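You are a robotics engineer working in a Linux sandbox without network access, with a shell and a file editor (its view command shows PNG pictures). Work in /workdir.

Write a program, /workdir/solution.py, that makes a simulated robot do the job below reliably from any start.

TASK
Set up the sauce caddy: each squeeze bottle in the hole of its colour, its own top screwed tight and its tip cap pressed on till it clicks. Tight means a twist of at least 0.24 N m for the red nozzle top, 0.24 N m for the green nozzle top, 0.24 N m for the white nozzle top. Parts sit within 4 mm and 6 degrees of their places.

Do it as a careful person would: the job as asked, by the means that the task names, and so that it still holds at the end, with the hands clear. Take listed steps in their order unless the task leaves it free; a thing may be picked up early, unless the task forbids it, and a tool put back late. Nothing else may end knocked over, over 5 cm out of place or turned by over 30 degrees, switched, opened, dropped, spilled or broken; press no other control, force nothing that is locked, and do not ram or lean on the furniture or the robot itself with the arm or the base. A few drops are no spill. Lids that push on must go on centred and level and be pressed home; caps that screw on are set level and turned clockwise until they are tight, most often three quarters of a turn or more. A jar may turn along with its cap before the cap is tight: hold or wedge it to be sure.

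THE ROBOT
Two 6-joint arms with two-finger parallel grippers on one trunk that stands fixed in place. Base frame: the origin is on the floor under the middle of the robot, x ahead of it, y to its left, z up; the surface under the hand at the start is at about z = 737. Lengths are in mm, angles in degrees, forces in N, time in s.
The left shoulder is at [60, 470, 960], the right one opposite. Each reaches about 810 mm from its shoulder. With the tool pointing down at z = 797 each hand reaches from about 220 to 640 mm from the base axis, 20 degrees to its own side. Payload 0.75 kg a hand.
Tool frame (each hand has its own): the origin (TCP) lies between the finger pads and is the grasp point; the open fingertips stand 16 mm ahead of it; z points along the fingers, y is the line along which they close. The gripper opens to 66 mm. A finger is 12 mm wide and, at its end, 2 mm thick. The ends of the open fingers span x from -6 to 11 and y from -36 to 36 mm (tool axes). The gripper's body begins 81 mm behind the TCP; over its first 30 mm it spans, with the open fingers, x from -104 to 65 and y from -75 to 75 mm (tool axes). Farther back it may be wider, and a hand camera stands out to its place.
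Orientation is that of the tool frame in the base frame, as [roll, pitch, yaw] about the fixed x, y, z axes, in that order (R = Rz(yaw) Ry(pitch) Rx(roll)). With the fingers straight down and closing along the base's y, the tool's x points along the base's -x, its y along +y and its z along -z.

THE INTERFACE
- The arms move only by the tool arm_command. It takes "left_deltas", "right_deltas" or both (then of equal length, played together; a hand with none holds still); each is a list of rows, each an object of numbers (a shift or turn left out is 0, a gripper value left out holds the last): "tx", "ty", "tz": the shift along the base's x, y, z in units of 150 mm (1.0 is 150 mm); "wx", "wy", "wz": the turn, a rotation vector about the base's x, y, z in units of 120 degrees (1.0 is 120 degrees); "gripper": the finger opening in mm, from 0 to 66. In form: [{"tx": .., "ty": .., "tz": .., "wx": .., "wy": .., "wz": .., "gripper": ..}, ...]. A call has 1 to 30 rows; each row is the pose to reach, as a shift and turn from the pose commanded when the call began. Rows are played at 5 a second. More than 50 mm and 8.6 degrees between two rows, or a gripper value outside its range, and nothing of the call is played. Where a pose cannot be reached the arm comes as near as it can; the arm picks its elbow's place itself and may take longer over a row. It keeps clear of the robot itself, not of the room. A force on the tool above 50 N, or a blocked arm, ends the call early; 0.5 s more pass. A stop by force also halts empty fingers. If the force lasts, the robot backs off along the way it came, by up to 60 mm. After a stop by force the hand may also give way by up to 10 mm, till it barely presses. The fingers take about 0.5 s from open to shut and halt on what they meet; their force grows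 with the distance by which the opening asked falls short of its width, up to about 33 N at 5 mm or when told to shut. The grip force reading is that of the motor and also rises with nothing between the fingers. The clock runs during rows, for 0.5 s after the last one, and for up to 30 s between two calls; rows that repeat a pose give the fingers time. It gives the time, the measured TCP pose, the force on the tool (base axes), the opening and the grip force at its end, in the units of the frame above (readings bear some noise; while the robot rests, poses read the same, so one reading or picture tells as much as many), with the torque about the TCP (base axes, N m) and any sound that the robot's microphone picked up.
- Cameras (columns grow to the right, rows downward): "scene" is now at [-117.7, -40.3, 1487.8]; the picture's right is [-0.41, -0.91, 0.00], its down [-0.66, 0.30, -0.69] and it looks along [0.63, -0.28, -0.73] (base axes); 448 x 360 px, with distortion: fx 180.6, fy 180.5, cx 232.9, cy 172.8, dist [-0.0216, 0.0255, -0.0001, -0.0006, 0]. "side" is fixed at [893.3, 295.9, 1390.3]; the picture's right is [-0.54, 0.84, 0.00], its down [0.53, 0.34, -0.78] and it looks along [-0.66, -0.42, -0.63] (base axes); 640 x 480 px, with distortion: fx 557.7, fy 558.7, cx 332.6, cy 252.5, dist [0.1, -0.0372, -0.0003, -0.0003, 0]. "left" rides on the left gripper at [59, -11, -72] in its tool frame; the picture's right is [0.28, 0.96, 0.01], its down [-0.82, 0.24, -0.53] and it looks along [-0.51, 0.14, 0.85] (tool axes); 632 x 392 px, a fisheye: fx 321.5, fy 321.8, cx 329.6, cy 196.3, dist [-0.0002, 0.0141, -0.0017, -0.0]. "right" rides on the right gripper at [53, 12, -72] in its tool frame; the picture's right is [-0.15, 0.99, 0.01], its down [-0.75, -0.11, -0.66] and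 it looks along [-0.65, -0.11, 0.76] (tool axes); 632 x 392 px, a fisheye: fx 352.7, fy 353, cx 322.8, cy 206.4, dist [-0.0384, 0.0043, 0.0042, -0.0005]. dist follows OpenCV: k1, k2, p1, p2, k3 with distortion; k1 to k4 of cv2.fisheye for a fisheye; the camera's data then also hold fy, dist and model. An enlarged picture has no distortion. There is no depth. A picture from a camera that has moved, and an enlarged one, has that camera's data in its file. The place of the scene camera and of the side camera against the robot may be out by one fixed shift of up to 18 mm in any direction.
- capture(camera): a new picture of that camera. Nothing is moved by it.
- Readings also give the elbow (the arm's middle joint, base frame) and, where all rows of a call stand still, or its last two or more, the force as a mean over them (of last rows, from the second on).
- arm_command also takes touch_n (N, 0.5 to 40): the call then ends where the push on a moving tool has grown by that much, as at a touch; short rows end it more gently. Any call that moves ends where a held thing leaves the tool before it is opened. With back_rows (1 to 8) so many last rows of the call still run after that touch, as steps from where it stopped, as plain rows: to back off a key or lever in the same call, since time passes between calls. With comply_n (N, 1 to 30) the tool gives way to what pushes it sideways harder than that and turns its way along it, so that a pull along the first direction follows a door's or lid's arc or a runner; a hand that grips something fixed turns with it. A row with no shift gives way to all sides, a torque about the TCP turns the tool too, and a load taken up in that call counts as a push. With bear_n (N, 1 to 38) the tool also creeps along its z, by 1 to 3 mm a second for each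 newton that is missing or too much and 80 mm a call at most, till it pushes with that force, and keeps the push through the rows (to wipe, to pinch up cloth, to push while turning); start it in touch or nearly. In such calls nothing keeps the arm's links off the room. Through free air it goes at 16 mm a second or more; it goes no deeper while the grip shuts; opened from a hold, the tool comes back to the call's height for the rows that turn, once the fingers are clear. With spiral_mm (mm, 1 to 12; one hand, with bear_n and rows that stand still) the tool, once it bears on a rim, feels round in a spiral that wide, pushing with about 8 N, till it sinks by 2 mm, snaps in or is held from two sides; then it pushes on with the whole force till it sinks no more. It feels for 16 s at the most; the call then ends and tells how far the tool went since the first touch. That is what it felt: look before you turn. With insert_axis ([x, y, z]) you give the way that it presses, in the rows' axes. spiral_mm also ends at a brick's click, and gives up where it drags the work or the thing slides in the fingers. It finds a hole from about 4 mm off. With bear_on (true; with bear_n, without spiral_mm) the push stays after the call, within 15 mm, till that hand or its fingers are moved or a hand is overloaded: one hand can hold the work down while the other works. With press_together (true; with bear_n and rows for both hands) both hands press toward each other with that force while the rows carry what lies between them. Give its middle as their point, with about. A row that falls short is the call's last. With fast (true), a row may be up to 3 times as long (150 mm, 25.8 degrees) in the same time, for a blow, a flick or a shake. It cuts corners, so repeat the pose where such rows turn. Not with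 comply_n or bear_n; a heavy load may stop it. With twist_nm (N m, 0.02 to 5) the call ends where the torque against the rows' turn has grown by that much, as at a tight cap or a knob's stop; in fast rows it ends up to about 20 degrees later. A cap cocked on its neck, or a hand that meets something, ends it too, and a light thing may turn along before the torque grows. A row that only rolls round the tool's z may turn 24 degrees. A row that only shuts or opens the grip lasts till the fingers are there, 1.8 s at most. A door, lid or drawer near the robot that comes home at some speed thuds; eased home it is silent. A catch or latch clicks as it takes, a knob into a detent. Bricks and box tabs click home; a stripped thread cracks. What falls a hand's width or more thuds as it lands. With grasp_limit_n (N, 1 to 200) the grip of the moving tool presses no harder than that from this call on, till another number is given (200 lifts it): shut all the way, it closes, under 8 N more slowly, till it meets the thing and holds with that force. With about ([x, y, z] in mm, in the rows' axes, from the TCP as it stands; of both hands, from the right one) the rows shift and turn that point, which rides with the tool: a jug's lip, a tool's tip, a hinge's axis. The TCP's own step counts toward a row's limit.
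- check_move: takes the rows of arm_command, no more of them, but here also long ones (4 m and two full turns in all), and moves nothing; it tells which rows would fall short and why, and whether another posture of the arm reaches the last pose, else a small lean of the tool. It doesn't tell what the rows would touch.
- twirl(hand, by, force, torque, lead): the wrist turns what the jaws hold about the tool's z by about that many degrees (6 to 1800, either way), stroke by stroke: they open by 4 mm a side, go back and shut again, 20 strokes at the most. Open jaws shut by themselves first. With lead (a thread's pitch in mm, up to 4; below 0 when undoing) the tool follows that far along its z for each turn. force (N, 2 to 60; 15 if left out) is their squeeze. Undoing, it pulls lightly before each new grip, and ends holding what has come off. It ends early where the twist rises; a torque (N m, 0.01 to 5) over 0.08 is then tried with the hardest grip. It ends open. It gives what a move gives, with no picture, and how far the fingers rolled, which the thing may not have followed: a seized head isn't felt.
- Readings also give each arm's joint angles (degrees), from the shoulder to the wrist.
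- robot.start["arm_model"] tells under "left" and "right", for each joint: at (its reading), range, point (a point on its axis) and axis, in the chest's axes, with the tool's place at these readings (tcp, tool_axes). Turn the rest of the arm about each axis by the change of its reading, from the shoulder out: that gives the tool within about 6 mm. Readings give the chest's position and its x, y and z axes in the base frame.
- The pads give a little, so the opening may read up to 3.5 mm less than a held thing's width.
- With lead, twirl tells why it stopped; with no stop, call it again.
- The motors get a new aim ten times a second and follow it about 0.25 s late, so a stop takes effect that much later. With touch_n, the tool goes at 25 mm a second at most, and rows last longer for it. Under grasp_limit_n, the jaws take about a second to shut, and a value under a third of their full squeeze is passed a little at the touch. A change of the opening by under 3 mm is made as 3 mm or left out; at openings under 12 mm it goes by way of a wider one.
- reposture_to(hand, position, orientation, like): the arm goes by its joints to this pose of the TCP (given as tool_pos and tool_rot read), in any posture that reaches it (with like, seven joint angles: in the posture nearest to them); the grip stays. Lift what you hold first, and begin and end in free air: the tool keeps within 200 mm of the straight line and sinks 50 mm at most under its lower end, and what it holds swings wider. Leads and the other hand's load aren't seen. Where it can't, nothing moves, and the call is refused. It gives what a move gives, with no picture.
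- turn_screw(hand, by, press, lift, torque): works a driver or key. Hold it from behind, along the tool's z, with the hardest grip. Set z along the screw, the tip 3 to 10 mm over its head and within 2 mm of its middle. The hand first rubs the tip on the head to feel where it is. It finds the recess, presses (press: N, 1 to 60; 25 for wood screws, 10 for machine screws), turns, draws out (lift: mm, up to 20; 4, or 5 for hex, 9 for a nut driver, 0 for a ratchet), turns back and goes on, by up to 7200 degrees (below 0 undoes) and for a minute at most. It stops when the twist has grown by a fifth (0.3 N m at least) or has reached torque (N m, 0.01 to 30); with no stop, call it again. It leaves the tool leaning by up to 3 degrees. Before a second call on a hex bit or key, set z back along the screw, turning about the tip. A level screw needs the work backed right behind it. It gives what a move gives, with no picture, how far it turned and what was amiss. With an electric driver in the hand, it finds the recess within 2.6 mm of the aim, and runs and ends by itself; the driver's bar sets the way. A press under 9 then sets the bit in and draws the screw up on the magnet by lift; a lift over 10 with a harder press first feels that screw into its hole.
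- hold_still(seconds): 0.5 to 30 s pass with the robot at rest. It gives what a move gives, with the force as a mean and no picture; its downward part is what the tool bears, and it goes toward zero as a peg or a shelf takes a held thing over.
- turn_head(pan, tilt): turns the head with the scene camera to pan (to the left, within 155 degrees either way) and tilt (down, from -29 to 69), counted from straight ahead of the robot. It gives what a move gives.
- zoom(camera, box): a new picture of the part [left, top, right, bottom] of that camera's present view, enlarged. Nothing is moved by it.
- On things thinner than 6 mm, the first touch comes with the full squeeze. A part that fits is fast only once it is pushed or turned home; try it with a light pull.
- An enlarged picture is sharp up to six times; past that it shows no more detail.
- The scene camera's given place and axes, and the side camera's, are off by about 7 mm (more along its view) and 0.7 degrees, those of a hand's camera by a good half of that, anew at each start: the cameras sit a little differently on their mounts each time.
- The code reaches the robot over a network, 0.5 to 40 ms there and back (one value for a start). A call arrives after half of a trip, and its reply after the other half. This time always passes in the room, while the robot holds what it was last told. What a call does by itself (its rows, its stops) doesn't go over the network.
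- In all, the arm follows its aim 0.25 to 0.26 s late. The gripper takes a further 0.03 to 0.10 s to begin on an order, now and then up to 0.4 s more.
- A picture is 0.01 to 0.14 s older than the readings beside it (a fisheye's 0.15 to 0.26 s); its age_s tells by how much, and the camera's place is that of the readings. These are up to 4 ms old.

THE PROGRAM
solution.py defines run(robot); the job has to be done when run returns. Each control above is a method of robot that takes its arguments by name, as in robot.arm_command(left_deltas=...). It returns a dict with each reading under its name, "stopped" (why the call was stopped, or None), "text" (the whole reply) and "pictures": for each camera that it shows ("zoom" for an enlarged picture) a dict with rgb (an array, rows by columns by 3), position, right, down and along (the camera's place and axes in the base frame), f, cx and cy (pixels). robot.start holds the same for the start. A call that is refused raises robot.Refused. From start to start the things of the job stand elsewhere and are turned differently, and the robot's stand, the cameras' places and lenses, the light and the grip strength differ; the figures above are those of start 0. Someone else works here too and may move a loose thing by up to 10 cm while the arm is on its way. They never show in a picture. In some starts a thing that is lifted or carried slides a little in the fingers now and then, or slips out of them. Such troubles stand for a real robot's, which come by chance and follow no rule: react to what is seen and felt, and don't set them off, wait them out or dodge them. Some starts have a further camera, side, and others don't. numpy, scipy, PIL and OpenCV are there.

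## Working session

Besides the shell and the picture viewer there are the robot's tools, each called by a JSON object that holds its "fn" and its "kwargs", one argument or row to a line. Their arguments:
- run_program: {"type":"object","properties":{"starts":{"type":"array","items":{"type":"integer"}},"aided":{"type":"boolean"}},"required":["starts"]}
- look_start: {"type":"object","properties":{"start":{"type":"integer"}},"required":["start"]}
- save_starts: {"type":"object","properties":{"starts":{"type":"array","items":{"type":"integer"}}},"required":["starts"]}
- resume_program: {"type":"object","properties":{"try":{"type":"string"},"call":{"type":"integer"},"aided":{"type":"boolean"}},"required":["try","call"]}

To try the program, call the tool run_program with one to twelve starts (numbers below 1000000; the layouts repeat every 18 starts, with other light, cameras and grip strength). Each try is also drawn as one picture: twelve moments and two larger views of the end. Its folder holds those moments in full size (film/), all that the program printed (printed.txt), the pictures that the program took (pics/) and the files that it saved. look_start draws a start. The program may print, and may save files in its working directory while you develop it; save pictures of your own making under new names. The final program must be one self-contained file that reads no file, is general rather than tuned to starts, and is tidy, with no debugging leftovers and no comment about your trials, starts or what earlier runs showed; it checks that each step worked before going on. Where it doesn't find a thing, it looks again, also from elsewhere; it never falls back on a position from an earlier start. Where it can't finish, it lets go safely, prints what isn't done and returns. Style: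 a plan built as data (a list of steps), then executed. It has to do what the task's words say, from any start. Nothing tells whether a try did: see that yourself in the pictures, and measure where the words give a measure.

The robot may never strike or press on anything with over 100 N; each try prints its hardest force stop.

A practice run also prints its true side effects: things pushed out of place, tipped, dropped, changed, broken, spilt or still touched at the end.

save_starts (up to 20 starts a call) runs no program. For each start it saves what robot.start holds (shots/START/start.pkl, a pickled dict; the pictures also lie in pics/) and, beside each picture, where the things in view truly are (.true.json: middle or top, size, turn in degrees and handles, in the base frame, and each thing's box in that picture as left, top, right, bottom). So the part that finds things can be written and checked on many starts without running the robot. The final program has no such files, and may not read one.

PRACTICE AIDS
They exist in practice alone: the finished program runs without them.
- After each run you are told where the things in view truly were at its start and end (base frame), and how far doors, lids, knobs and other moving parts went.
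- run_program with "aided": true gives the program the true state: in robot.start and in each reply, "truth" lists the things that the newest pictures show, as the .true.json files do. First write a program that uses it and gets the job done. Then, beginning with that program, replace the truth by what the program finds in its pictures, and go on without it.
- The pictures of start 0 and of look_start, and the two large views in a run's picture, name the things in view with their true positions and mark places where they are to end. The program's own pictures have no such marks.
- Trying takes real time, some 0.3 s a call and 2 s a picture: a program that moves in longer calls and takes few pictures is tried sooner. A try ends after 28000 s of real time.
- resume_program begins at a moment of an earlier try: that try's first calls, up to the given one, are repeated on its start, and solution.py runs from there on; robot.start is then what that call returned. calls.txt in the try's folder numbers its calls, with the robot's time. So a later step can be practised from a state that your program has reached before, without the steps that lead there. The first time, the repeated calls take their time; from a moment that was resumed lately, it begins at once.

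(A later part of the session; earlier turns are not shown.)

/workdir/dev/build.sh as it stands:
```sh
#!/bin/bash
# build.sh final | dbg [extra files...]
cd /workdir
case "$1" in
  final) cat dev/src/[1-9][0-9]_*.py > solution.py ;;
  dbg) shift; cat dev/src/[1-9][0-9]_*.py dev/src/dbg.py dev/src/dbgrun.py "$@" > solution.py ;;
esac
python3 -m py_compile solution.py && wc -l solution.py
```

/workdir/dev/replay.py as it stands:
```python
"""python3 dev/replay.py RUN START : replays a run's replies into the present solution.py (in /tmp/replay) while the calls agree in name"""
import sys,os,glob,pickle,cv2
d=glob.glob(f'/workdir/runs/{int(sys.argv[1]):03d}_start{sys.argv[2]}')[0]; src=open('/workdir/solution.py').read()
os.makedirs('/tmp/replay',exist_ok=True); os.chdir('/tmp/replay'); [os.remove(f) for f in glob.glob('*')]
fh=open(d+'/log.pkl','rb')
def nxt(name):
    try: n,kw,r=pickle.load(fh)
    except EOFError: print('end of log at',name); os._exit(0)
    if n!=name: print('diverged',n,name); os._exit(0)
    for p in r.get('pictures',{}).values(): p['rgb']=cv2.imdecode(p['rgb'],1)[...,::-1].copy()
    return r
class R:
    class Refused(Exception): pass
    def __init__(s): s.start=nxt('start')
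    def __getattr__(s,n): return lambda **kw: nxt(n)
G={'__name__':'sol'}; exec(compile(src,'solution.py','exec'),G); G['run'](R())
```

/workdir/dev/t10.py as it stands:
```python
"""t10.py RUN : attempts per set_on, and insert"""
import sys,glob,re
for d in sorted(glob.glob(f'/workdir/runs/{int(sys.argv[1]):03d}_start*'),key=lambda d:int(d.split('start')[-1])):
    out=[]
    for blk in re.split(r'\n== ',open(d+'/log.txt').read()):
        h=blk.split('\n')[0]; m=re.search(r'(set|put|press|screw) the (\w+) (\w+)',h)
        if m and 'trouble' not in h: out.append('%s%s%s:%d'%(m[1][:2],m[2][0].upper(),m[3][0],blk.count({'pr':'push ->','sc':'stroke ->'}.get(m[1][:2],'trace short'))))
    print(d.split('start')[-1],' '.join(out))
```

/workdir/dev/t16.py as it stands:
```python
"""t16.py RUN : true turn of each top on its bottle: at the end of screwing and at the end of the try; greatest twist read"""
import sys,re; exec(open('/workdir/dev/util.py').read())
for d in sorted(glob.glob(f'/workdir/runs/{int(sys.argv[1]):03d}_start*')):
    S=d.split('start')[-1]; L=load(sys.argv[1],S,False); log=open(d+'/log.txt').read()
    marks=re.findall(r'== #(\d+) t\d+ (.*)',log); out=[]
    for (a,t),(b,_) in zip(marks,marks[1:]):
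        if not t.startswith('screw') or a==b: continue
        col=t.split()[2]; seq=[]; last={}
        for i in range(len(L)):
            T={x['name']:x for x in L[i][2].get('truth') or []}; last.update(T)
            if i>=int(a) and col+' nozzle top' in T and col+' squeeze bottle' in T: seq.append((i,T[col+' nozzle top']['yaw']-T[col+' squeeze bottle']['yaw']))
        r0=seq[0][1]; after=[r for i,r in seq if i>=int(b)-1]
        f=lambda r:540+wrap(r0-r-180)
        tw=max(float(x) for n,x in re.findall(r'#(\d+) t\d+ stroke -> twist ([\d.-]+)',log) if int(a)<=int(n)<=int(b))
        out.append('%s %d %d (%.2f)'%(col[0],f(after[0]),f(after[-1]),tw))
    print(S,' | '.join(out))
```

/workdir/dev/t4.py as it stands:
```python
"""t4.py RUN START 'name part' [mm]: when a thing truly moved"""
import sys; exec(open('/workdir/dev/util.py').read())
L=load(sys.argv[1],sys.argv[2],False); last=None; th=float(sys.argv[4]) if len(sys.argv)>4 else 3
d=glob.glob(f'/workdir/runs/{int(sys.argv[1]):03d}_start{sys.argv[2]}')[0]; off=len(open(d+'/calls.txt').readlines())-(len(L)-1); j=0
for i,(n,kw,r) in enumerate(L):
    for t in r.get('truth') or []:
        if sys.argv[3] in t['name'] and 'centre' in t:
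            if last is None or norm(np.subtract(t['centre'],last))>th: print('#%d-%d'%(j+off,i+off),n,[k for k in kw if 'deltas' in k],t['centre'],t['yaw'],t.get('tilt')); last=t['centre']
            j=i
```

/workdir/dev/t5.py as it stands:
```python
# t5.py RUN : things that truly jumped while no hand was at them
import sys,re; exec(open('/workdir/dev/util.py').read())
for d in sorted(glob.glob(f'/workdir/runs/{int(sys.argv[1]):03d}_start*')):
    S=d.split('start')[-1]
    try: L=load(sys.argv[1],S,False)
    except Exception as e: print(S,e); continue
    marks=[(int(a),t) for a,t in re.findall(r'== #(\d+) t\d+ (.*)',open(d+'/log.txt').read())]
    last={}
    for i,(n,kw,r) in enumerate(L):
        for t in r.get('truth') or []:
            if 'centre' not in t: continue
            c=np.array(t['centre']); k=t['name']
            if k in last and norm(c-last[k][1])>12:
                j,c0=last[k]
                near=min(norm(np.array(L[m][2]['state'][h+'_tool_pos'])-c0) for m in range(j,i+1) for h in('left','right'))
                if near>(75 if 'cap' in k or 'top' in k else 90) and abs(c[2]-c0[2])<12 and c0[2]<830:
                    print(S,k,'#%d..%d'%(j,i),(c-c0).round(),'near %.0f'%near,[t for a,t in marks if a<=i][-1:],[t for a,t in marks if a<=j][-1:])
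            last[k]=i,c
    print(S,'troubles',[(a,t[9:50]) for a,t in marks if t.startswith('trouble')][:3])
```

```bash
cd /workdir && cat dev/src/85_fit.py dev/src/90_job.py
```

```text
# ---------------------------------------------------------------- putting the parts together

PITCH, STROKE, OVERRUN = 4.0, 160.0, 45.0
BLUR = 3.5  # how far the height of a top on its bottle may be misjudged
UPRIGHT = 3.0  # the most that a bottle may lean while it is worked on
SNUG, TIGHT, FIRM = 0.12, 0.34, 0.57  # N m as read at the wrist: the first drag, the least that counts, the aim
# into a hole: the bottle's foot toward the robot, its height over the plate and its lean
ENTRY = [(-4, 6, 6), (-4, 2, 6), (-4, -2, 6), (-4, -3, 6), (-2, -3.5, 6), (0, -4, 6), (1.5, -5, 6), (3, -6, 5.5),
         (2.5, -8, 4), (1.5, -11, 2), (0, -14, 0), (0, -18, 0)]


class Fitter(Handler):
    """Sets, screws, presses and inserts."""

    def sits_on(self, thing, base, height):
        """Whether a part sits straight on its base, at most that high."""
        pose = self.relative(thing, base)
        return norm(pose.p[:2]) < 5 and angle(pose.axis, Z) < 10 and pose.p[2] < height

    def set_on(self, thing, base):
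        """Lowers a held top or cap onto its base and leaves it there."""
        arm, joint = thing.parent, JOINTS[thing.shape]

        def goal(height, offset=np.zeros(3)):
            return self.carrying(thing, self.pose(base)(height * Z) + offset, self.pose(base).axis)

        for tries in range(7):
            self.glide(arm, goal(joint.mouth + 9))
            self.check_hold(arm, thing)
            if self.in_view(arm, base, self.posture(arm)) > 35:
                self.find_whole(arm, base, 0.5)
            self.settle(arm, goal(joint.mouth + 2.5), joint.slack, 1.5, 1.5, Z, self.belief[thing].p, tries=8)
            circle = joint.slack * (2 + tries % 4) * rz(np.arange(0, 361, 60)) @ X
            feel = [goal(joint.mouth - 3, offset) for offset in circle if tries]
            self.trace(arm, [goal(joint.mouth - 1), goal(joint.mouth - 3), *feel, goal(joint.rest - 1)])
            self.check_hold(arm, thing)
            if self.sits_on(thing, base, joint.mouth - 3):
                break
        else:
            raise Trouble(f"the {thing.name} doesn't go onto the {base.name}")
        if not self.sits_on(thing, base, joint.rest + 1):
            self.glide(arm, goal(joint.rest - 1), step=3)
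        self.let_go(thing, base)
        self.find_whole(arm, thing, 0.5)
        self.sight(arm, base)
        if not self.sits_on(thing, base, joint.mouth - 2):
            raise Trouble(f"the {thing.name} doesn't sit on the {base.name}")
        self.place(thing, base, Pose(joint.rest * Z), [0.4, 0.4, 1, 1, 1, 1])

    def from_above(self, arm, pose, hold, solids, opening, rolls):
        """A posture a little over a part, from which the hand can come down on it and roll; or None."""
        way = self.choose(arm, [(0, [tool + 30 * Z, tool]) for tool in spins(pose, hold)], solids, opening)
        if way and self.room(arm, [np.r_[q[:5], roll] for q in way[1] for roll in rolls], solids, opening).min() > 3:
            return np.r_[way[1][0][:5], rolls[0]]

    def screw_start(self, arm, pose, solids):
        rolls = 20 * arm.sign - 100 + np.linspace(0, STROKE + OVERRUN, 12)
        return self.from_above(arm, pose, Pose(15 * Z, pointing(0, 0)), solids, 60, rolls)

    def press_start(self, arm, pose, solids):
        return self.from_above(arm, pose, Pose((CAP.height + 16) * Z, pointing(0, 0)), solids, 30, [0])

    def screw(self, arm, top):
        """Turns a top clockwise, stroke by stroke, till it is down and tight."""
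        bottle, joint = top.parent, JOINTS[TOP]
        start = self.screw_start(arm, self.pose(top), self.obstacles(arm, [top]))
        if start is None:
            raise Trouble(f"the {top.name} can't be turned where it is")
        self.grip(arm, 60)
        self.travel(arm, start)
        twist = 0.0
        for _ in range(10):
            self.unsettle(top, [0.1, 0.1, 0.7], 0.3)
            self.find_whole(arm, top, 0.7)
            if twist > TIGHT or angle(self.pose(top).axis, Z) > 2 * UPRIGHT:
                break
            pose, tool = self.pose(top), self.pose(arm)
            goal = Pose(pose(16 * Z), swing(tool.axis, -self.pose(bottle).axis) @ tool.R)
            if norm(goal.p - tool.p) > 8:
                self.glide(arm, goal + Z)
            self.settle(arm, goal, 0.9, 2.5, 1.0, tries=5)
            twist = self.stroke(arm, top)
            self.roll(arm, start[5] - arm.q[5])
        self.glide(arm, self.pose(arm) + 45 * Z, step=12)
        if twist <= TIGHT or not self.sits_on(top, bottle, joint.home + BLUR):
            raise Trouble(f"the {top.name} doesn't get tight")
        self.place(top, bottle, Pose(joint.home * Z), [0.15, 0.15, 1, 0.2, 0.2, 1])
        top.fastened = True

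    def stroke(self, arm, top):
        """Grips a top, turns it in steps that shorten as it drags, and lets go; gives the greatest twist."""
        self.relax(arm)
        self.grip(arm, 0, grasp_limit_n=200)
        self.expect_width(arm, top)
        start, width, twists = arm.q[5], arm.opening, [self.roll(arm, 2, push=8)]
        while twists[-1] < FIRM and arm.q[5] - start < STROKE + (OVERRUN if twists[-1] > SNUG else -10):
            slipping = sum(twist > 2 * SNUG for twist in twists) > 20 or arm.opening < width - 1.5
            if slipping or len(twists) > 50:
                break
            twists.append(self.roll(arm, np.interp(twists[-1], [SNUG, 2 * SNUG, FIRM], [5, 2, 1], left=12)))
        height = self.belief[top].p[2] - JOINTS[TOP].home
        self.belief.nudge(top, np.r_[-min((arm.q[5] - start) * PITCH / 360, height) * Z, 0, 0, 0])
        self.grip(arm, 60)
        self.relax(arm)
        return max(twists)

    def press(self, arm, cap):
        """Presses a cap home with the shut fingertips."""
        top, joint, clicks = cap.parent, JOINTS[CAP], self.clicks
        start = self.press_start(arm, self.pose(cap), self.obstacles(arm, [cap]))
        if start is None:
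            raise Trouble(f"the {cap.name} can't be pressed where it is")

        def over(gap):
            return Pose(self.pose(cap)((CAP.height + gap) * Z), arm.tool(start).R) @ Pose([-3.6, 0, -16])

        self.grip(arm, 30)
        self.travel(arm, start)
        self.find_whole(arm, top, 0.5)
        self.find_again(arm, cap, 0.3, 1)
        self.glide(arm, over(6))
        self.grip(arm, 2)
        self.settle(arm, over(1.5), 1, 1.5, 1.5)
        self.glide(arm, over(-3))
        force = self.push(arm, 36, lambda: self.clicks > clicks)
        self.glide(arm, self.pose(arm) + 25 * Z)
        self.grip(arm, 40)
        self.find_whole(arm, top, 1)
        self.find_again(arm, cap, 1, 1)
        most = joint.rest + 0.5 if self.clicks > clicks else (joint.rest + joint.home) / 2 * (force > 30)
        if not self.sits_on(cap, top, most):
            raise Trouble(f"the {cap.name} doesn't click")
        self.place(cap, top, Pose(joint.home * Z), [0.15, 0.15, 0.3, 0.5, 0.5, 1])
        cap.fastened = True

    def push(self, arm, most, enough):
        """Pushes down harder and harder till it is enough, and eases off again; gives the last force."""
        q, rest, height = arm.q, arm.aim, arm.reading.p[2]
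        last, felt = arm.tool(rest), [0.0]
        for force in range(6, most + 22, 3):
            aim = arm.tool(rest + arm.strain(q, -force * Z))
            reply = self.command(arm, [last.gap(aim)] * 2)
            last, felt = aim, [felt[-1], reply[arm.side + "_force"][2]]
            if reply["stopped"] or enough() or np.mean(felt) > most or arm.reading.p[2] < height - 8:
                break
        if not reply["stopped"]:
            self.command(arm, [last.gap(arm.tool(rest)) * share for share in (0.5, 1, 1)])
        arm.lead = np.zeros(6)
        return np.mean(felt)

    def peer(self, arm, thing):
        """Moves a hand aside till its camera sees a thing past what it holds, and measures the thing."""
        paths = [self.line(arm, self.posture(arm), self.pose(arm) + rz(phi) @ [far, 0, up], 15)
                 for (far, up), phi in product(((85, 15), (50, 30), (10, 60)), range(0, 360, 30))]
        solids, load, planned = self.obstacles(arm), self.load(arm), self.pose(thing)
        paths = [path for path in paths if path and self.room(arm, path, solids, load=load).min() > 10]
        if paths:
            self.follow(arm, max(paths, key=lambda path: min(90, self.in_view(arm, thing, path[-1])) - 3 * len(path)))
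        if self.in_view(arm, thing, self.posture(arm)) > 30:
            self.find_again(arm, thing, [1, 1, 0.1], 0.2)
        if norm(self.pose(thing).p - planned.p) > 15:
            raise Trouble(f"the {thing.name} has moved")

    def insert(self, bottle):
        """Leans a held bottle's foot into its hole, rights it and lowers it to the bottom."""
        arm = bottle.parent
        toward = unit((arm.shoulder - self.pose(arm).p) * [1, 1, 0])

        def goal(shift, height, lean):
            return self.carrying(bottle, self.hole(bottle).p + shift * toward + height * Z,
                                 unit(Z + math.tan(math.radians(lean)) * toward))

        for _ in range(4):
            self.glide(arm, goal(0, LIFT, 0), step=10)
            self.peer(arm, self.caddy)
            self.check_hold(arm, bottle)
            self.glide(arm, goal(0, LIFT, 0), step=12)
            self.glide(arm, goal(-4, 9, 6), step=6)
            self.check_hold(arm, bottle)
            self.sight(arm, self.caddy)
            self.settle(arm, goal(*ENTRY[0]), 1.2, 2, 1.5, Z, self.belief[bottle].p, tries=3)
            self.trace(arm, [goal(*point) for point in ENTRY[1:]])
            self.check_hold(arm, bottle)
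            if self.in_hole(bottle, -11):
                self.glide(arm, goal(0, -HOLE_DEPTH - 1, 0), step=5)
            if self.in_hole(bottle, 12 - HOLE_DEPTH):
                break
        else:
            raise Trouble(f"the {bottle.name} doesn't go into its hole")
        self.let_go(bottle, self.caddy)
        self.unsettle(self.caddy, [1.5, 1.5, 0], [0, 0, 0.5])
        self.find_again(arm, bottle, 1.5, 1)
        self.sight(arm, self.caddy)
        if not self.stowed(bottle):
            raise Trouble(f"the {bottle.name} doesn't stand in its hole")


# ---------------------------------------------------------------- the job

Step = namedtuple("Step", "title kit done act")
STEADYING = [(i + j, backed(hold_at(BOTTLE, height, pointing(0, tilt)), 5))
             for (i, height), (j, tilt) in product(enumerate((74, 70, 80)), enumerate((86, 81)))]
PATIENCE = 9  # failures that one bottle's steps may have


class Job(Fitter):
    """One hand steadies each bottle on the board while the other fits its top and cap; then it goes into the caddy."""

    def __init__(self, robot):
        super().__init__(robot)
        self.holder, self.worker = self.arms
        self.calibrated, self.freed, self.staged, self.checked = set(), set(), None, False

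    # the first look

    def look_round(self):
        for arm in self.arms:
            self.park(arm)
        self.survey()
        for pan in -25, 25:
            if not self.caddy.known:
                self.survey(pan)
        if not self.caddy.known:
            raise Trouble("the caddy is not in sight")

    def learn_arms(self):
        for arm in self.arms:
            if arm not in self.calibrated:
                self.calibrate(arm)
                self.calibrated.add(arm)
        self.look_round()
        tops = [self.middle(kit.top) for kit in self.kits.values() if kit.top.known]
        self.holder, self.worker = sorted(self.arms, key=lambda arm: -sum(norm(top - arm.shoulder) for top in tops))

    # the steps for one bottle

    def loose(self, kit):
        """The top and the cap as far as they are still to be fetched."""
        return [part for part, base in ((kit.top, kit.bottle), (kit.cap, kit.top)) if part.parent is not base]

    def found(self, kit):
        return all(part.known and not part.doubtful for part in kit)

    def find_parts(self, kit):
        for part in kit:
            if not part.known:
                self.search(part)
            if part.doubtful:
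                self.inspect(part)

    def user(self, part):
        return self.holder if part.shape is BOTTLE else self.worker

    def free_parts(self, kit):
        """Moves the parts that could no longer be taken once the other bottles stand in the caddy."""
        bottles = [Solid(self.hole(other.bottle), *solid) for other in self.kits.values() if other is not kit
                   for solid in BOTTLE.solids]
        for part in kit:
            if part.parent is self.floor and min(solid.distance(self.middle(part)) for solid in bottles) < 210:
                if part.shape is CAP and not part.inspected:
                    self.inspect(part)
                with self.cautious():
                    free = self.takers(part, self.lying_about(), bottles)
                if not free:
                    self.shift(part, self.user(part))
        self.freed.add(kit)

    def prepare_parts(self, kit):
        """Looks at the loose parts from near, and moves those that the working hand can't take as they lie."""
        for part in self.loose(kit):
            if not part.inspected:
                self.inspect(part)
                if not next(self.ways(self.worker, part, without=[kit.bottle]), None):
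                    self.shift(part, self.worker)

    def steadying(self, kit, pose):
        """The way for the holding hand to a bottle at a pose, if the other hand can do all its work there."""
        solids = self.obstacles(self.holder, [kit.bottle, self.worker])
        ways = [(cost, self.reach_for(self.holder, BOTTLE, pose, hold, solids)) for cost, hold in STEADYING]
        ways = sorted((Way(cost + way[0], self.holder, way[1]) for cost, way in ways if way), key=lambda way: way.cost)
        return next((way for way in ways[:3 if self.caution else 6] if self.workable(kit, pose, way.postures[1])), None)

    def workable(self, kit, pose, holding):
        """Whether the working hand can fetch, screw and press beside the holding arm's posture."""
        arm, top = self.worker, pose @ Pose(JOINTS[TOP].home * Z)
        seats = {TOP: pose @ Pose(JOINTS[TOP].rest * Z), CAP: top @ Pose(JOINTS[CAP].rest * Z)}
        more = self.arm_solids(self.holder, holding, 52) + [Solid(pose, *solid) for solid in BOTTLE.solids]
        solids = self.obstacles(arm, [*kit, self.holder]) + more
        if self.screw_start(arm, top, solids) is None or self.press_start(arm, seats[CAP], solids) is None:
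            return False
        for part in self.loose(kit):
            more += [Solid(top, *solid) for solid in TOP.solids if part is kit.cap]
            if not next(self.ways(arm, part, seats[part.shape], 10, more=more, without=[kit.bottle]), None):
                return False
        return True

    def suits(self, kit, pose):
        with self.cautious():
            return self.steadying(kit, pose)

    def work_cost(self, point):
        near, far = (norm((point - arm.shoulder)[:2]) for arm in (self.worker, self.holder))
        return math.inf if near > 535 or far > 760 else abs(near - 440) / 12 + max(0, far - 640) / 10

    def stage(self, kit):
        """Stands a bottle where both hands can work on it, and clears the holding hand's lane for that."""
        spot = min(level_grid(self.board, BOARD[0] - 45, BOARD[1] - 45, 15).reshape(-1, 3), key=self.work_cost)
        lane = spot + np.outer(np.arange(0, 240, 15), unit((self.holder.shoulder - spot) * [1, 1, 0]))
        gap = {thing: np.linalg.norm((lane - self.middle(thing))[:, :2], axis=1).min() - thing.shape.height / 2
               for thing in self.lying_about() if thing is not kit.bottle}
        hindering = sorted((thing for thing in gap if gap[thing] < 90 or thing in kit), key=gap.get)
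        while not self.try_staging(kit):
            if not hindering:
                raise Trouble(f"there is no place to work on the {kit.bottle.name}")
            thing = hindering.pop(0)
            self.shift(thing, self.user(thing))
        self.staged = kit

    def try_staging(self, kit):
        bottle, pose = kit.bottle, self.pose(kit.bottle)
        if angle(pose.axis, Z) < 3 and self.work_cost(pose.p) < 7 and self.suits(kit, pose):
            return True
        arms = self.get_at(bottle)
        for point in self.free_places(bottle, self.work_cost)[:16]:
            seat = Pose(point, self.board.R)
            if self.suits(kit, seat) and self.fetch(bottle, arms, seat):
                self.set_down(bottle, seat)
                return True
        return False

    def steadied(self, kit):
        return kit.bottle.parent is self.holder and angle(self.pose(kit.bottle).axis, Z) < UPRIGHT

    def release(self, bottle):
        if bottle.parent is self.holder:
            self.park(self.worker)
            self.find_again(self.leave(bottle), bottle, 0.3, 0.2)

    def steady(self, kit):
        self.release(kit.bottle)
        way = self.steadying(kit, self.pose(kit.bottle))
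        if way is None:
            raise Trouble(f"the {kit.bottle.name} can't be held where it stands")
        self.take(kit.bottle, way)
        self.check_hold(self.holder, kit.bottle)

    def put_on(self, part, base):
        joint = JOINTS[part.shape]
        if not self.fetch(part, [self.worker], self.pose(base) @ Pose(joint.rest * Z), joint.mouth - joint.rest):
            raise Trouble(f"there is no way to bring the {part.name} to the {base.name}")
        self.set_on(part, base)

    def stow(self, kit):
        bottle = kit.bottle
        self.release(bottle)
        seat = self.hole(bottle) @ Pose(-HOLE_DEPTH * Z)
        if not self.fetch(bottle, self.arms, seat, HOLE_DEPTH):
            self.shift(bottle, self.nearest_arm(seat.p))
            if not self.fetch(bottle, self.arms, seat, HOLE_DEPTH):
                raise Trouble(f"there is no way to bring the {bottle.name} to its hole")
        self.insert(bottle)
        self.checked = False

    # when a step has failed, and at the end

    def clear_hands(self):
        """Puts down what is held, draws the hands back and parks them."""
        self.staged = None
        for arm in self.worker, self.holder:
            if self.held(arm):
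                self.put_away(self.held(arm))
            if not self.parked(arm):
                self.grip(arm, min(66, arm.opening + 14), grasp_limit_n=200)
                path = self.line(arm, self.posture(arm), backed(self.pose(arm), 40) + 15 * Z, 12)
                if path and self.room(arm, path[-1], self.obstacles(arm)) > 10:
                    self.follow(arm, path)
            self.park(arm)

    def start_over(self):
        for thing in self.things:
            if thing in self.missed and thing.parent is self.floor:
                self.seek(self.panorama(), thing, SURE)
        self.clear_hands()
        self.look_round()
        self.checked = True


def make_plan(job):
    """All steps in their order. Each can tell whether it is done, so the plan can be taken up again anywhere."""
    def steps_for(colour):
        kit = bottle, top, cap = job.kits[colour]
        return [
            Step(f"prepare the {colour} top and cap", kit, lambda: all(part.inspected for part in job.loose(kit)),
                 lambda: job.prepare_parts(kit)),
            Step(f"stand the {colour} bottle at a work place", kit, lambda: cap.fastened or job.staged is kit,
                 lambda: job.stage(kit)),
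            Step(f"hold the {colour} bottle", kit, lambda: cap.fastened or job.steadied(kit),
                 lambda: job.steady(kit)),
            Step(f"set the {colour} top on", kit, lambda: top.parent is bottle, lambda: job.put_on(top, bottle)),
            Step(f"screw the {colour} top tight", kit, lambda: top.fastened, lambda: job.screw(job.worker, top)),
            Step(f"set the {colour} cap on", kit, lambda: cap.parent is top, lambda: job.put_on(cap, top)),
            Step(f"press the {colour} cap home", kit, lambda: cap.fastened, lambda: job.press(job.worker, cap)),
            Step(f"put the {colour} bottle into its hole", kit, lambda: job.stowed(bottle), lambda: job.stow(kit))]

    plan = [Step("learn how the arms truly stand", None, lambda: len(job.calibrated) == 2, job.learn_arms)]
    for colour, kit in job.kits.items():
        plan.append(Step(f"find the {colour} parts", kit, partial(job.found, kit), partial(job.find_parts, kit)))
    for colour, kit in job.kits.items():
        plan.append(Step(f"get the {colour} parts clear of the caddy", kit, lambda kit=kit: kit in job.freed,
                         partial(job.free_parts, kit)))
    for colour in sorted(job.holes, key=lambda colour: abs(job.holes[colour][0])):
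        plan += steps_for(colour)
    return plan + [Step("clear the hands and look the work over", None, lambda: job.checked, job.start_over)]


def attempt(act):
    """Runs an action; gives whether it worked. No error may end the job with something still in the hands."""
    try:
        act()
        return True
    except Exception as trouble:
        print("trouble:", trouble)
        return False


def execute(job, plan):
    """Does the first open step again and again. A bottle that keeps failing waits for the others."""
    failures = Counter()
    while True:
        steps = [step for step in plan if failures[step.kit] < PATIENCE and not step.done()]
        if not steps or failures[None] >= PATIENCE:
            return
        step = min(steps, key=lambda step: failures[step.kit] // 3 if step.kit else 0)
        job.whim = 3.0 * failures[step.kit]
        print(step.title)
        if not attempt(step.act):
            failures[step.kit] += 1
            while failures[None] < PATIENCE and not attempt(job.start_over):
                failures[None] += 1
                job.whim += 3.0


def run(robot):
    job = Job(robot)
    if not any(attempt(job.look_round) for _ in range(3)):
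        print("not done: nothing was moved, since the work was not found")
        return
    plan = make_plan(job)
    execute(job, plan)
    attempt(job.clear_hands)
    undone = [step.title for step in plan if not step.done()]
    print("not done: " + "; ".join(undone) if undone else "all three bottles stand in the caddy, closed and capped")
```

```bash
cd /workdir && dev/build.sh dbg && (timeout 500 python3 dev/replay.py 41 76 | tail -5); dev/build.sh dbg; rm -rf dev/src_045; cp -r dev/src dev/src_045
```

```text
2531 solution.py
2531 solution.py
```

{"fn": "run_program", "kwargs": {
  "starts": [78,79,80,81,82,83,84,85,86,87,88,89],
  "aided": true
}}

```text
start 78: the program ran to its end; ended at 1504 s after 1088 calls; force stops 0; side effects: none; picture: runs/045_start78/film.png
truly, at the start (base frame, mm): wooden sauce caddy middle [485.0, 50.0, 784.0], turned -70.0 degrees; red squeeze bottle middle [299.0, 123.0, 817.0], turned 175.0 degrees; green squeeze bottle middle [342.0, -80.0, 817.0], turned -143.0 degrees; white squeeze bottle middle [274.0, 412.0, 817.0], turned 65.0 degrees; red nozzle top middle [479.0, -282.0, 774.0], turned -71.0 degrees; red tip cap middle [629.0, -244.0, 758.0], turned 51.0 degrees; green nozzle top middle [432.0, -89.0, 774.0], turned 12.0 degrees; green tip cap middle [349.0, -172.0, 758.0], turned -15.0 degrees; white nozzle top middle [592.0, -132.0, 774.0], turned 101.0 degrees; white tip cap middle [426.0, -216.0, 758.0], turned -129.0 degrees; yellow drying board middle [416.0, 52.0, 746.0], turned -75.0 degrees; sauce caddy leaflet middle [701.0, 201.0, 873.0], turned -87.0 degrees
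truly, at the end (base frame, mm): wooden sauce caddy middle [483.0, 51.0, 784.0], turned -70.0 degrees; red squeeze bottle middle [467.0, 130.0, 825.0], turned 126.0 degrees; green squeeze bottle middle [492.0, 53.0, 825.0], turned -132.0 degrees; white squeeze bottle middle [520.0, -21.0, 825.0], turned -113.0 degrees; red nozzle top middle [467.0, 130.0, 901.0], turned 151.0 degrees; red tip cap middle [467.0, 130.0, 923.0], turned 1.0 degrees; green nozzle top middle [492.0, 53.0, 901.0], turned -136.0 degrees; green tip cap middle [492.0, 53.0, 923.0], turned -30.0 degrees; white nozzle top middle [520.0, -21.0, 901.0], turned -49.0 degrees; white tip cap middle [520.0, -21.0, 923.0], turned -162.0 degrees
#1088 t1504 all three bottles stand in the caddy, closed and capped

start 79: the program ran to its end; ended at 1399 s after 1034 calls; force stops 0; side effects: none; picture: runs/045_start79/film.png
truly, at the start (base frame, mm): wooden sauce caddy middle [497.0, 43.0, 782.0], turned -80.0 degrees; red squeeze bottle middle [363.0, 416.0, 815.0], turned -75.0 degrees; green squeeze bottle middle [333.0, 11.0, 815.0], turned -134.0 degrees; white squeeze bottle middle [520.0, 305.0, 815.0], turned -142.0 degrees; red nozzle top middle [365.0, -299.0, 773.0], turned -152.0 degrees; red tip cap middle [491.0, -291.0, 756.0], turned 58.0 degrees; green nozzle top middle [316.0, -156.0, 773.0], turned 159.0 degrees; green tip cap middle [347.0, -238.0, 756.0], turned 55.0 degrees; white nozzle top middle [292.0, 110.0, 773.0], turned -8.0 degrees; white tip cap middle [544.0, -191.0, 756.0], turned 102.0 degrees; yellow drying board middle [422.0, 47.0, 744.0], turned -86.0 degrees
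truly, at the end (base frame, mm): wooden sauce caddy middle [497.0, 43.0, 782.0], turned -80.0 degrees; red squeeze bottle middle [493.0, 125.0, 823.0], turned -29.0 degrees; green squeeze bottle middle [507.0, 43.0, 823.0], turned -133.0 degrees; white squeeze bottle middle [522.0, -35.0, 823.0], turned 165.0 degrees; red nozzle top middle [493.0, 125.0, 900.0], turned 73.0 degrees; red tip cap middle [493.0, 125.0, 922.0], turned -38.0 degrees; green nozzle top middle [507.0, 43.0, 900.0], turned 7.0 degrees; green tip cap middle [507.0, 43.0, 922.0], turned -61.0 degrees; white nozzle top middle [522.0, -35.0, 900.0], turned -148.0 degrees; white tip cap middle [522.0, -35.0, 922.0], turned -70.0 degrees
#1034 t1399 all three bottles stand in the caddy, closed and capped

start 80: the simulator could not run this start; take another

start 81: the simulator could not run this start; take another

start 82: the program ran to its end; ended at 1491 s after 1099 calls; force stops 0; side effects: none; picture: runs/045_start82/film.png
truly, at the start (base frame, mm): wooden sauce caddy middle [545.0, -32.0, 781.0], turned -91.0 degrees; red squeeze bottle middle [576.0, 307.0, 814.0], turned -24.0 degrees; green squeeze bottle middle [534.0, 193.0, 814.0], turned -145.0 degrees; white squeeze bottle middle [385.0, 124.0, 814.0], turned -20.0 degrees; red nozzle top middle [304.0, -307.0, 771.0], turned -36.0 degrees; red tip cap middle [505.0, -436.0, 755.0], turned -83.0 degrees; green nozzle top middle [546.0, -281.0, 771.0], turned 18.0 degrees; green tip cap middle [406.0, -312.0, 755.0], turned -121.0 degrees; white nozzle top middle [357.0, -52.0, 771.0], turned -111.0 degrees; white tip cap middle [369.0, -115.0, 755.0], turned -145.0 degrees; yellow drying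 board middle [480.0, -31.0, 743.0], turned -100.0 degrees
truly, at the end (base frame, mm): wooden sauce caddy middle [544.0, -35.0, 781.0], turned -92.0 degrees; red squeeze bottle middle [557.0, 48.0, 822.0], turned -118.0 degrees; green squeeze bottle middle [555.0, -36.0, 822.0], turned 147.0 degrees; white squeeze bottle middle [552.0, -117.0, 822.0], turned -67.0 degrees; red nozzle top middle [557.0, 48.0, 898.0], turned -178.0 degrees; red tip cap middle [557.0, 48.0, 920.0], turned -5.0 degrees; green nozzle top middle [555.0, -36.0, 898.0], turned -132.0 degrees; green tip cap middle [555.0, -36.0, 920.0], turned -96.0 degrees; white nozzle top middle [552.0, -117.0, 898.0], turned 49.0 degrees; white tip cap middle [552.0, -117.0, 920.0], turned -138.0 degrees
#1099 t1491 all three bottles stand in the caddy, closed and capped

start 83: the program ran to its end; ended at 1590 s after 1095 calls; force stops 0; side effects: none; picture: runs/045_start83/film.png
truly, at the start (base frame, mm): wooden sauce caddy middle [562.0, -38.0, 779.0], turned -96.0 degrees; red squeeze bottle middle [374.0, 87.0, 812.0], turned 147.0 degrees; green squeeze bottle middle [406.0, 160.0, 812.0], turned 125.0 degrees; white squeeze bottle middle [477.0, 296.0, 812.0], turned 144.0 degrees; red nozzle top middle [334.0, -162.0, 770.0], turned 139.0 degrees; red tip cap middle [548.0, -398.0, 753.0], turned 22.0 degrees; green nozzle top middle [404.0, -304.0, 770.0], turned 176.0 degrees; green tip cap middle [464.0, -294.0, 753.0], turned 162.0 degrees; white nozzle top middle [373.0, -6.0, 770.0], turned -129.0 degrees; white tip cap middle [383.0, -395.0, 753.0], turned 56.0 degrees; yellow drying board middle [476.0, -43.0, 741.0], turned -95.0 degrees
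truly, at the end (base frame, mm): wooden sauce caddy middle [563.0, -39.0, 779.0], turned -96.0 degrees; red squeeze bottle middle [581.0, 40.0, 820.0], turned -174.0 degrees; green squeeze bottle middle [574.0, -39.0, 820.0], turned 135.0 degrees; white squeeze bottle middle [566.0, -121.0, 820.0], turned 79.0 degrees; red nozzle top middle [581.0, 40.0, 897.0], turned -15.0 degrees; red tip cap middle [581.0, 40.0, 919.0], turned -56.0 degrees; green nozzle top middle [574.0, -39.0, 897.0], turned -12.0 degrees; green tip cap middle [574.0, -39.0, 919.0], turned -156.0 degrees; white nozzle top middle [566.0, -121.0, 897.0], turned 18.0 degrees; white tip cap middle [566.0, -121.0, 919.0], turned -163.0 degrees
#1095 t1590 all three bottles stand in the caddy, closed and capped

start 84: the simulator could not run this start; take another

start 85: the simulator could not run this start; take another

start 86: the simulator could not run this start; take another

start 87: the simulator could not run this start; take another

start 88: the simulator could not run this start; take another

start 89: the simulator could not run this start; take another
```

```bash
cd /workdir; ls -d runs/045*; ls runs/045_start80 2>/dev/null | head; df -h /workdir | tail -1; du -sh runs; timeout 100 python3 dev/t5.py 45; timeout 100 python3 dev/t10.py 45; timeout 100 python3 dev/t16.py 45
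```

```text
runs/045_start78
runs/045_start79
runs/045_start80
runs/045_start81
runs/045_start82
runs/045_start83
runs/045_start84
runs/045_start85
runs/045_start86
runs/045_start87
runs/045_start88
runs/045_start89
ck_10.txt
ck_108.txt
ck_122.txt
ck_155.txt
ck_254.txt
ck_299.txt
ck_322.txt
ck_372.txt
ck_382.txt
ck_508.txt
/dev/vda        252G   20G   62G  24% /
18G	runs
78 troubles []
79 troubles []
80 troubles []
81 troubles []
82 troubles []
83 troubles []
84 troubles [(738, 'the red cap is not where it should be')]
85 white tip cap #689..690 [19. 23.  0.] near 82 ['set the red cap on'] ['set the red cap on']
85 white tip cap #690..691 [42. 51.  0.] near 78 ['set the red cap on'] ['set the red cap on']
85 troubles [(732, 'the white cap is not where it should be'), (873, 'the white bottle is not where it should b')]
86 troubles []
87 troubles []
88 troubles [(86, 'the white cap is not where it should be'), (882, 'the white cap is not where it should be')]
89 troubles []
78 seGt:2 scGt:4 seGc:1 prGc:1 puGb:1 seRt:2 scRt:4 seRc:1 prRc:1 puRb:1 seWt:2 scWt:4 seWc:2 prWc:1 puWb:1
79 seGt:1 scGt:4 seGc:1 prGc:1 puGb:1 seRt:1 scRt:4 seRc:1 prRc:1 puRb:1 seWt:1 scWt:4 seWc:1 prWc:1 puWb:1
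80 seGt:1 scGt:4 seGc:1 prGc:1 puGb:1 seRt:2 scRt:4 seRc:1 prRc:1 puRb:2 seWt:1 scWt:3
81 seGt:2 scGt:4 seGc:1 prGc:1 puGb:1 seRt:1 scRt:4 seRc:1 prRc:1 puRb:1 seWt:1 scWt:4 seWc:1 prWc:1 puWb:0
82 seGt:2 scGt:4 seGc:2 prGc:1 puGb:1 seRt:2 scRt:4 seRc:1 prRc:1 puRb:1 seWt:1 scWt:4 seWc:1 prWc:1 puWb:1
83 seGt:2 scGt:4 seGc:1 prGc:1 puGb:1 seRt:2 scRt:4 seRc:1 prRc:1 puRb:1 seWt:2 scWt:4 seWc:1 prWc:1 puWb:1
84 seGt:1 scGt:4 seGc:2 prGc:1 puGb:1 seRt:2 scRt:4 seRc:0 seRc:1 prRc:1 puRb:1 seWt:0
85 seGt:3 scGt:4 seGc:1 prGc:1 puGb:1 seRt:1 scRt:4 seRc:1 prRc:0 prRc:1 puRb:1 seWt:3 scWt:4 seWc:1 prWc:1
86 seGt:2 scGt:4 seGc:1 prGc:1 puGb:2 seRt:1 scRt:4 seRc:2 prRc:1 puRb:1 seWt:1 scWt:4 seWc:2 prWc:1 puWb:0
87 seGt:2 scGt:4 seGc:1 prGc:1 puGb:1 seRt:4 scRt:4 seRc:1 prRc:1 puRb:1 seWt:2 scWt:4 seWc:1 prWc:1 puWb:0
88 seGt:1 scGt:4 seGc:1 prGc:1 puGb:1 seRt:2 scRt:4 seRc:1 prRc:1 puRb:1 seWt:1 scWt:4 seWc:0
89 seGt:2 scGt:4 seGc:3 prGc:1 puGb:3 seRt:2 scRt:4 seRc:1 prRc:1 puRb:1 seWt:1 scWt:4 seWc:1 prWc:1 puWb:1
78 g 539 540 (0.70) | r 540 540 (0.80) | w 541 540 (0.73)
79 g 540 540 (0.71) | r 540 539 (0.73) | w 541 540 (0.76)
80 g 540 540 (0.62) | r 542 542 (0.61)
81 g 540 540 (0.79) | r 541 540 (0.73) | w 540 540 (0.60)
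82 g 556 557 (0.83) | r 539 540 (0.59) | w 539 539 (0.66)
83 g 539 540 (0.67) | r 541 541 (0.58) | w 538 537 (0.59)
84 g 555 555 (0.62) | r 540 540 (0.62)
85 g 540 540 (0.62) | r 540 540 (0.61) | w 539 540 (0.74)
86 g 554 554 (0.77) | r 555 555 (0.61) | w 540 539 (0.57)
87 g 541 540 (0.62) | r 540 540 (0.57) | w 540 540 (0.72)
88 g 540 540 (0.60) | r 541 541 (0.72) | w 540 540 (0.69)
89 g 540 540 (0.75) | r 540 540 (0.58) | w 554 554 (0.69)
```

```bash
cd /workdir && for s in 78 79 80 81 82 83 84 85 86 87 88 89; do d=runs/045_start$s; echo "== $s: $(ls $d | grep -v -E '^(ck_|v[0-9])' | tr '\n' ' ') $(stat -c %y $d/log.txt | cut -c12-19) $(tail -1 $d/log.txt | cut -c1-150)"; done; tail -5 runs/045_start80/printed.txt; tail -3 runs/045_start80/calls.txt; free -m; nproc
```

```text
== 78: calls.txt film film.png fits.pkl log.pkl log.txt pics printed.txt solution.py  18:36:54 == #1088 t1504 all three bottles stand in the caddy, closed and capped
== 79: calls.txt film film.png fits.pkl log.pkl log.txt pics printed.txt solution.py  18:34:24 == #1034 t1399 all three bottles stand in the caddy, closed and capped
== 80: fits.pkl log.pkl log.txt pics printed.txt solution.py w0456_rc.jpg  18:38:34     settle right (0.9, 2.5, 1.0) [-0.8 -0.8 -5.6] -> [ 0.3  0.2 -1.8  0.3 -0.1  0.2] in 5 miss 0.9
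== 81: fits.pkl log.pkl log.txt pics printed.txt solution.py  18:38:40   #1039 t1555 check_hold -> white bottle slid 2.4 mid [22.6  0.1 23.7] ax [-0.65 -0.01 -0.76] w51.1
== 82: calls.txt film film.png fits.pkl log.pkl log.txt pics printed.txt solution.py  18:37:56 == #1099 t1491 all three bottles stand in the caddy, closed and capped
== 83: calls.txt film film.png fits.pkl log.pkl log.txt pics printed.txt solution.py  18:37:33 == #1095 t1590 all three bottles stand in the caddy, closed and capped
== 84: fits.pkl log.pkl log.txt pics printed.txt solution.py w0738_rc.jpg w0773_rc.jpg  18:38:39   #985 t1421 travel -> right [53. 29. 76. -0. 76. 98.]
== 85: fits.pkl log.pkl log.txt pics printed.txt solution.py w0732_wc.jpg w0895_wb.jpg  18:38:39   #1156 t1544 push -> F 21 clicks 3
== 86: fits.pkl log.pkl log.txt pics printed.txt solution.py w0084_wc.jpg w0303_rc.jpg w0370_wc.jpg w0497_wc.jpg  18:38:42         err [-1.9 -1.6 -0.9] tilt 0/0.5
== 87: fits.pkl log.pkl log.txt pics printed.txt solution.py  18:38:42         err [-7.4  3.4  1.2] tilt 0/0.1
== 88: fits.pkl log.pkl log.txt pics printed.txt solution.py  18:38:40   #1149 t1622 take -> width 13.0
== 89: fits.pkl log.pkl log.txt pics printed.txt solution.py w0572_rc.jpg  18:38:43 == #1192 t1637 all three bottles stand in the caddy, closed and capped
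               total        used        free      shared  buff/cache   available
Mem:            3984         485        1342          13        2449        3499
Swap:              0           0           0
2tail: cannot open 'runs/045_start80/calls.txt' for reading: No such file or directory
```

```bash
cd /workdir; cat dev/lg.sh; dev/lg.sh 45 84 715 790 | cut -c1-170 | head -70; timeout 60 python3 dev/t4.py 45 84 'red tip cap' 3 | head -30
```

```text
#!/bin/bash
# lg.sh RUN START [from] [to] [a]: the log between call numbers; a = with fits
f=$(ls -d /workdir/runs/$(printf %03d $1)_start$2)/log.txt
awk -v a=${3:-0} -v b=${4:-99999} '{ if (match($0,/#[0-9]+/)) n=substr($0,RSTART+1,RLENGTH-1)+0; if (n>=a && n<=b) print }' $f | grep -v "checkpoint\|stops so far" | if [ "$5" = a ]; then cat; else grep -v "  watch \|settle\|travel\|^        err\| ok 0\.\|push F\|roll [0-9] \|roll 12 "; fi | sed 's/  */ /g; s/\[ /[/g' | cut -c1-${W:-170}
 #728 t1046 stroke -> twist 0.62 q5 -42 h 119.6
 #731 t1050 sits_on -> True red top [0. -0.2 119.7] lean 0.4 (<123.0)
== #731 t1050 set the red cap on
 #731 t1050 take red cap right c39 q[18. 49. 72. 0. 59. 104.] tilt 0
== #738 t1067 trouble: the red cap is not where it should be
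 #746 t1070 seek -> red cap 0.73 ('face of the board', array([615., -289., 752.]), 'err [1.9 -11. 1.9] tilt 90/90.0')
 #754 t1083 check_hold -> red bottle slid 1.3 mid [9.4 -0. 5.3] ax [-1. -0.02 -0.09] w51.2
 #754 t1083 let_go red bottle at [-86.6 -83.5 1.4] lean 1.0 q[-59. 53. 97. 19. -52. -6.]
 #773 t1101 seek -> red cap 0.71 ('face of the board', array([615., -289., 752.]), 'err [2. -10.9 1.9] tilt 90/90.0')
== #773 t1101 prepare the red top and cap
 #779 t1114 inspect -> red cap [616. -290. 749.] ax [0.38 0.92 -0. ]
== #779 t1114 stand the red bottle at a work place
== #779 t1114 hold the red bottle
 #779 t1114 take red bottle left c0 q[-50. 56. 88. 48. -60. -26.] tilt 86Traceback (most recent call last):
  File "/workdir/dev/t4.py", line 4, in <module>
    d=glob.glob(f'/workdir/runs/{int(sys.argv[1]):03d}_start{sys.argv[2]}')[0]; off=len(open(d+'/calls.txt').readlines())-(len(L)-1); j=0
                                                                                        ~~~~^^^^^^^^^^^^^^^^
FileNotFoundError: [Errno 2] No such file or directory: '/workdir/runs/045_start84/calls.txt'
```

```bash
cd /workdir && dev/lg.sh 45 85 860 905 | cut -c1-170 | head -60; timeout 60 python3 dev/t4.py 45 85 'white squeeze bottle' 3 | head -30
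```

```text
 #862 t1140 inspect -> white cap [570. -238. 749.] ax [0.56 0.83 0.01]
== #862 t1140 stand the white bottle at a work place
 #862 t1140 take white bottle left c10 q[-39. 29. 101. 31. 80. 37.] tilt 41
 v162 #872 left white bottle FAIL 0.70 n216 s6.1 moved [3.7 2.9 -9.4 -0.6 -0.1 1.7] d182 0.3s
 v163 #873 left white bottle FAIL 0.46 n216 s-1.0 moved [3.5 3.2 -10. -0.5 -0. -11.4] d183 0.4s
== #873 t1160 trouble: the white bottle is not where it should be
 #881 t1163 seek -> white bottle 0.56 ('face of the board', array([400., 337., 809.]), 'err [-1.3 3.4 0. ] tilt 0/0.6')
 #895 t1176 seek -> white bottle 0.64 ('face of the board', array([399., 337., 809.]), 'err [-2.3 3.1 0. ] tilt 0/0.4')
== #895 t1176 stand the white bottle at a work place
 #895 t1176 take white bottle left c10 q[-38. 30. 101. 31. 79. 38.] tilt 40Traceback (most recent call last):
  File "/workdir/dev/t4.py", line 4, in <module>
    d=glob.glob(f'/workdir/runs/{int(sys.argv[1]):03d}_start{sys.argv[2]}')[0]; off=len(open(d+'/calls.txt').readlines())-(len(L)-1); j=0
                                                                                        ~~~~^^^^^^^^^^^^^^^^
FileNotFoundError: [Errno 2] No such file or directory: '/workdir/runs/045_start85/calls.txt'
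```

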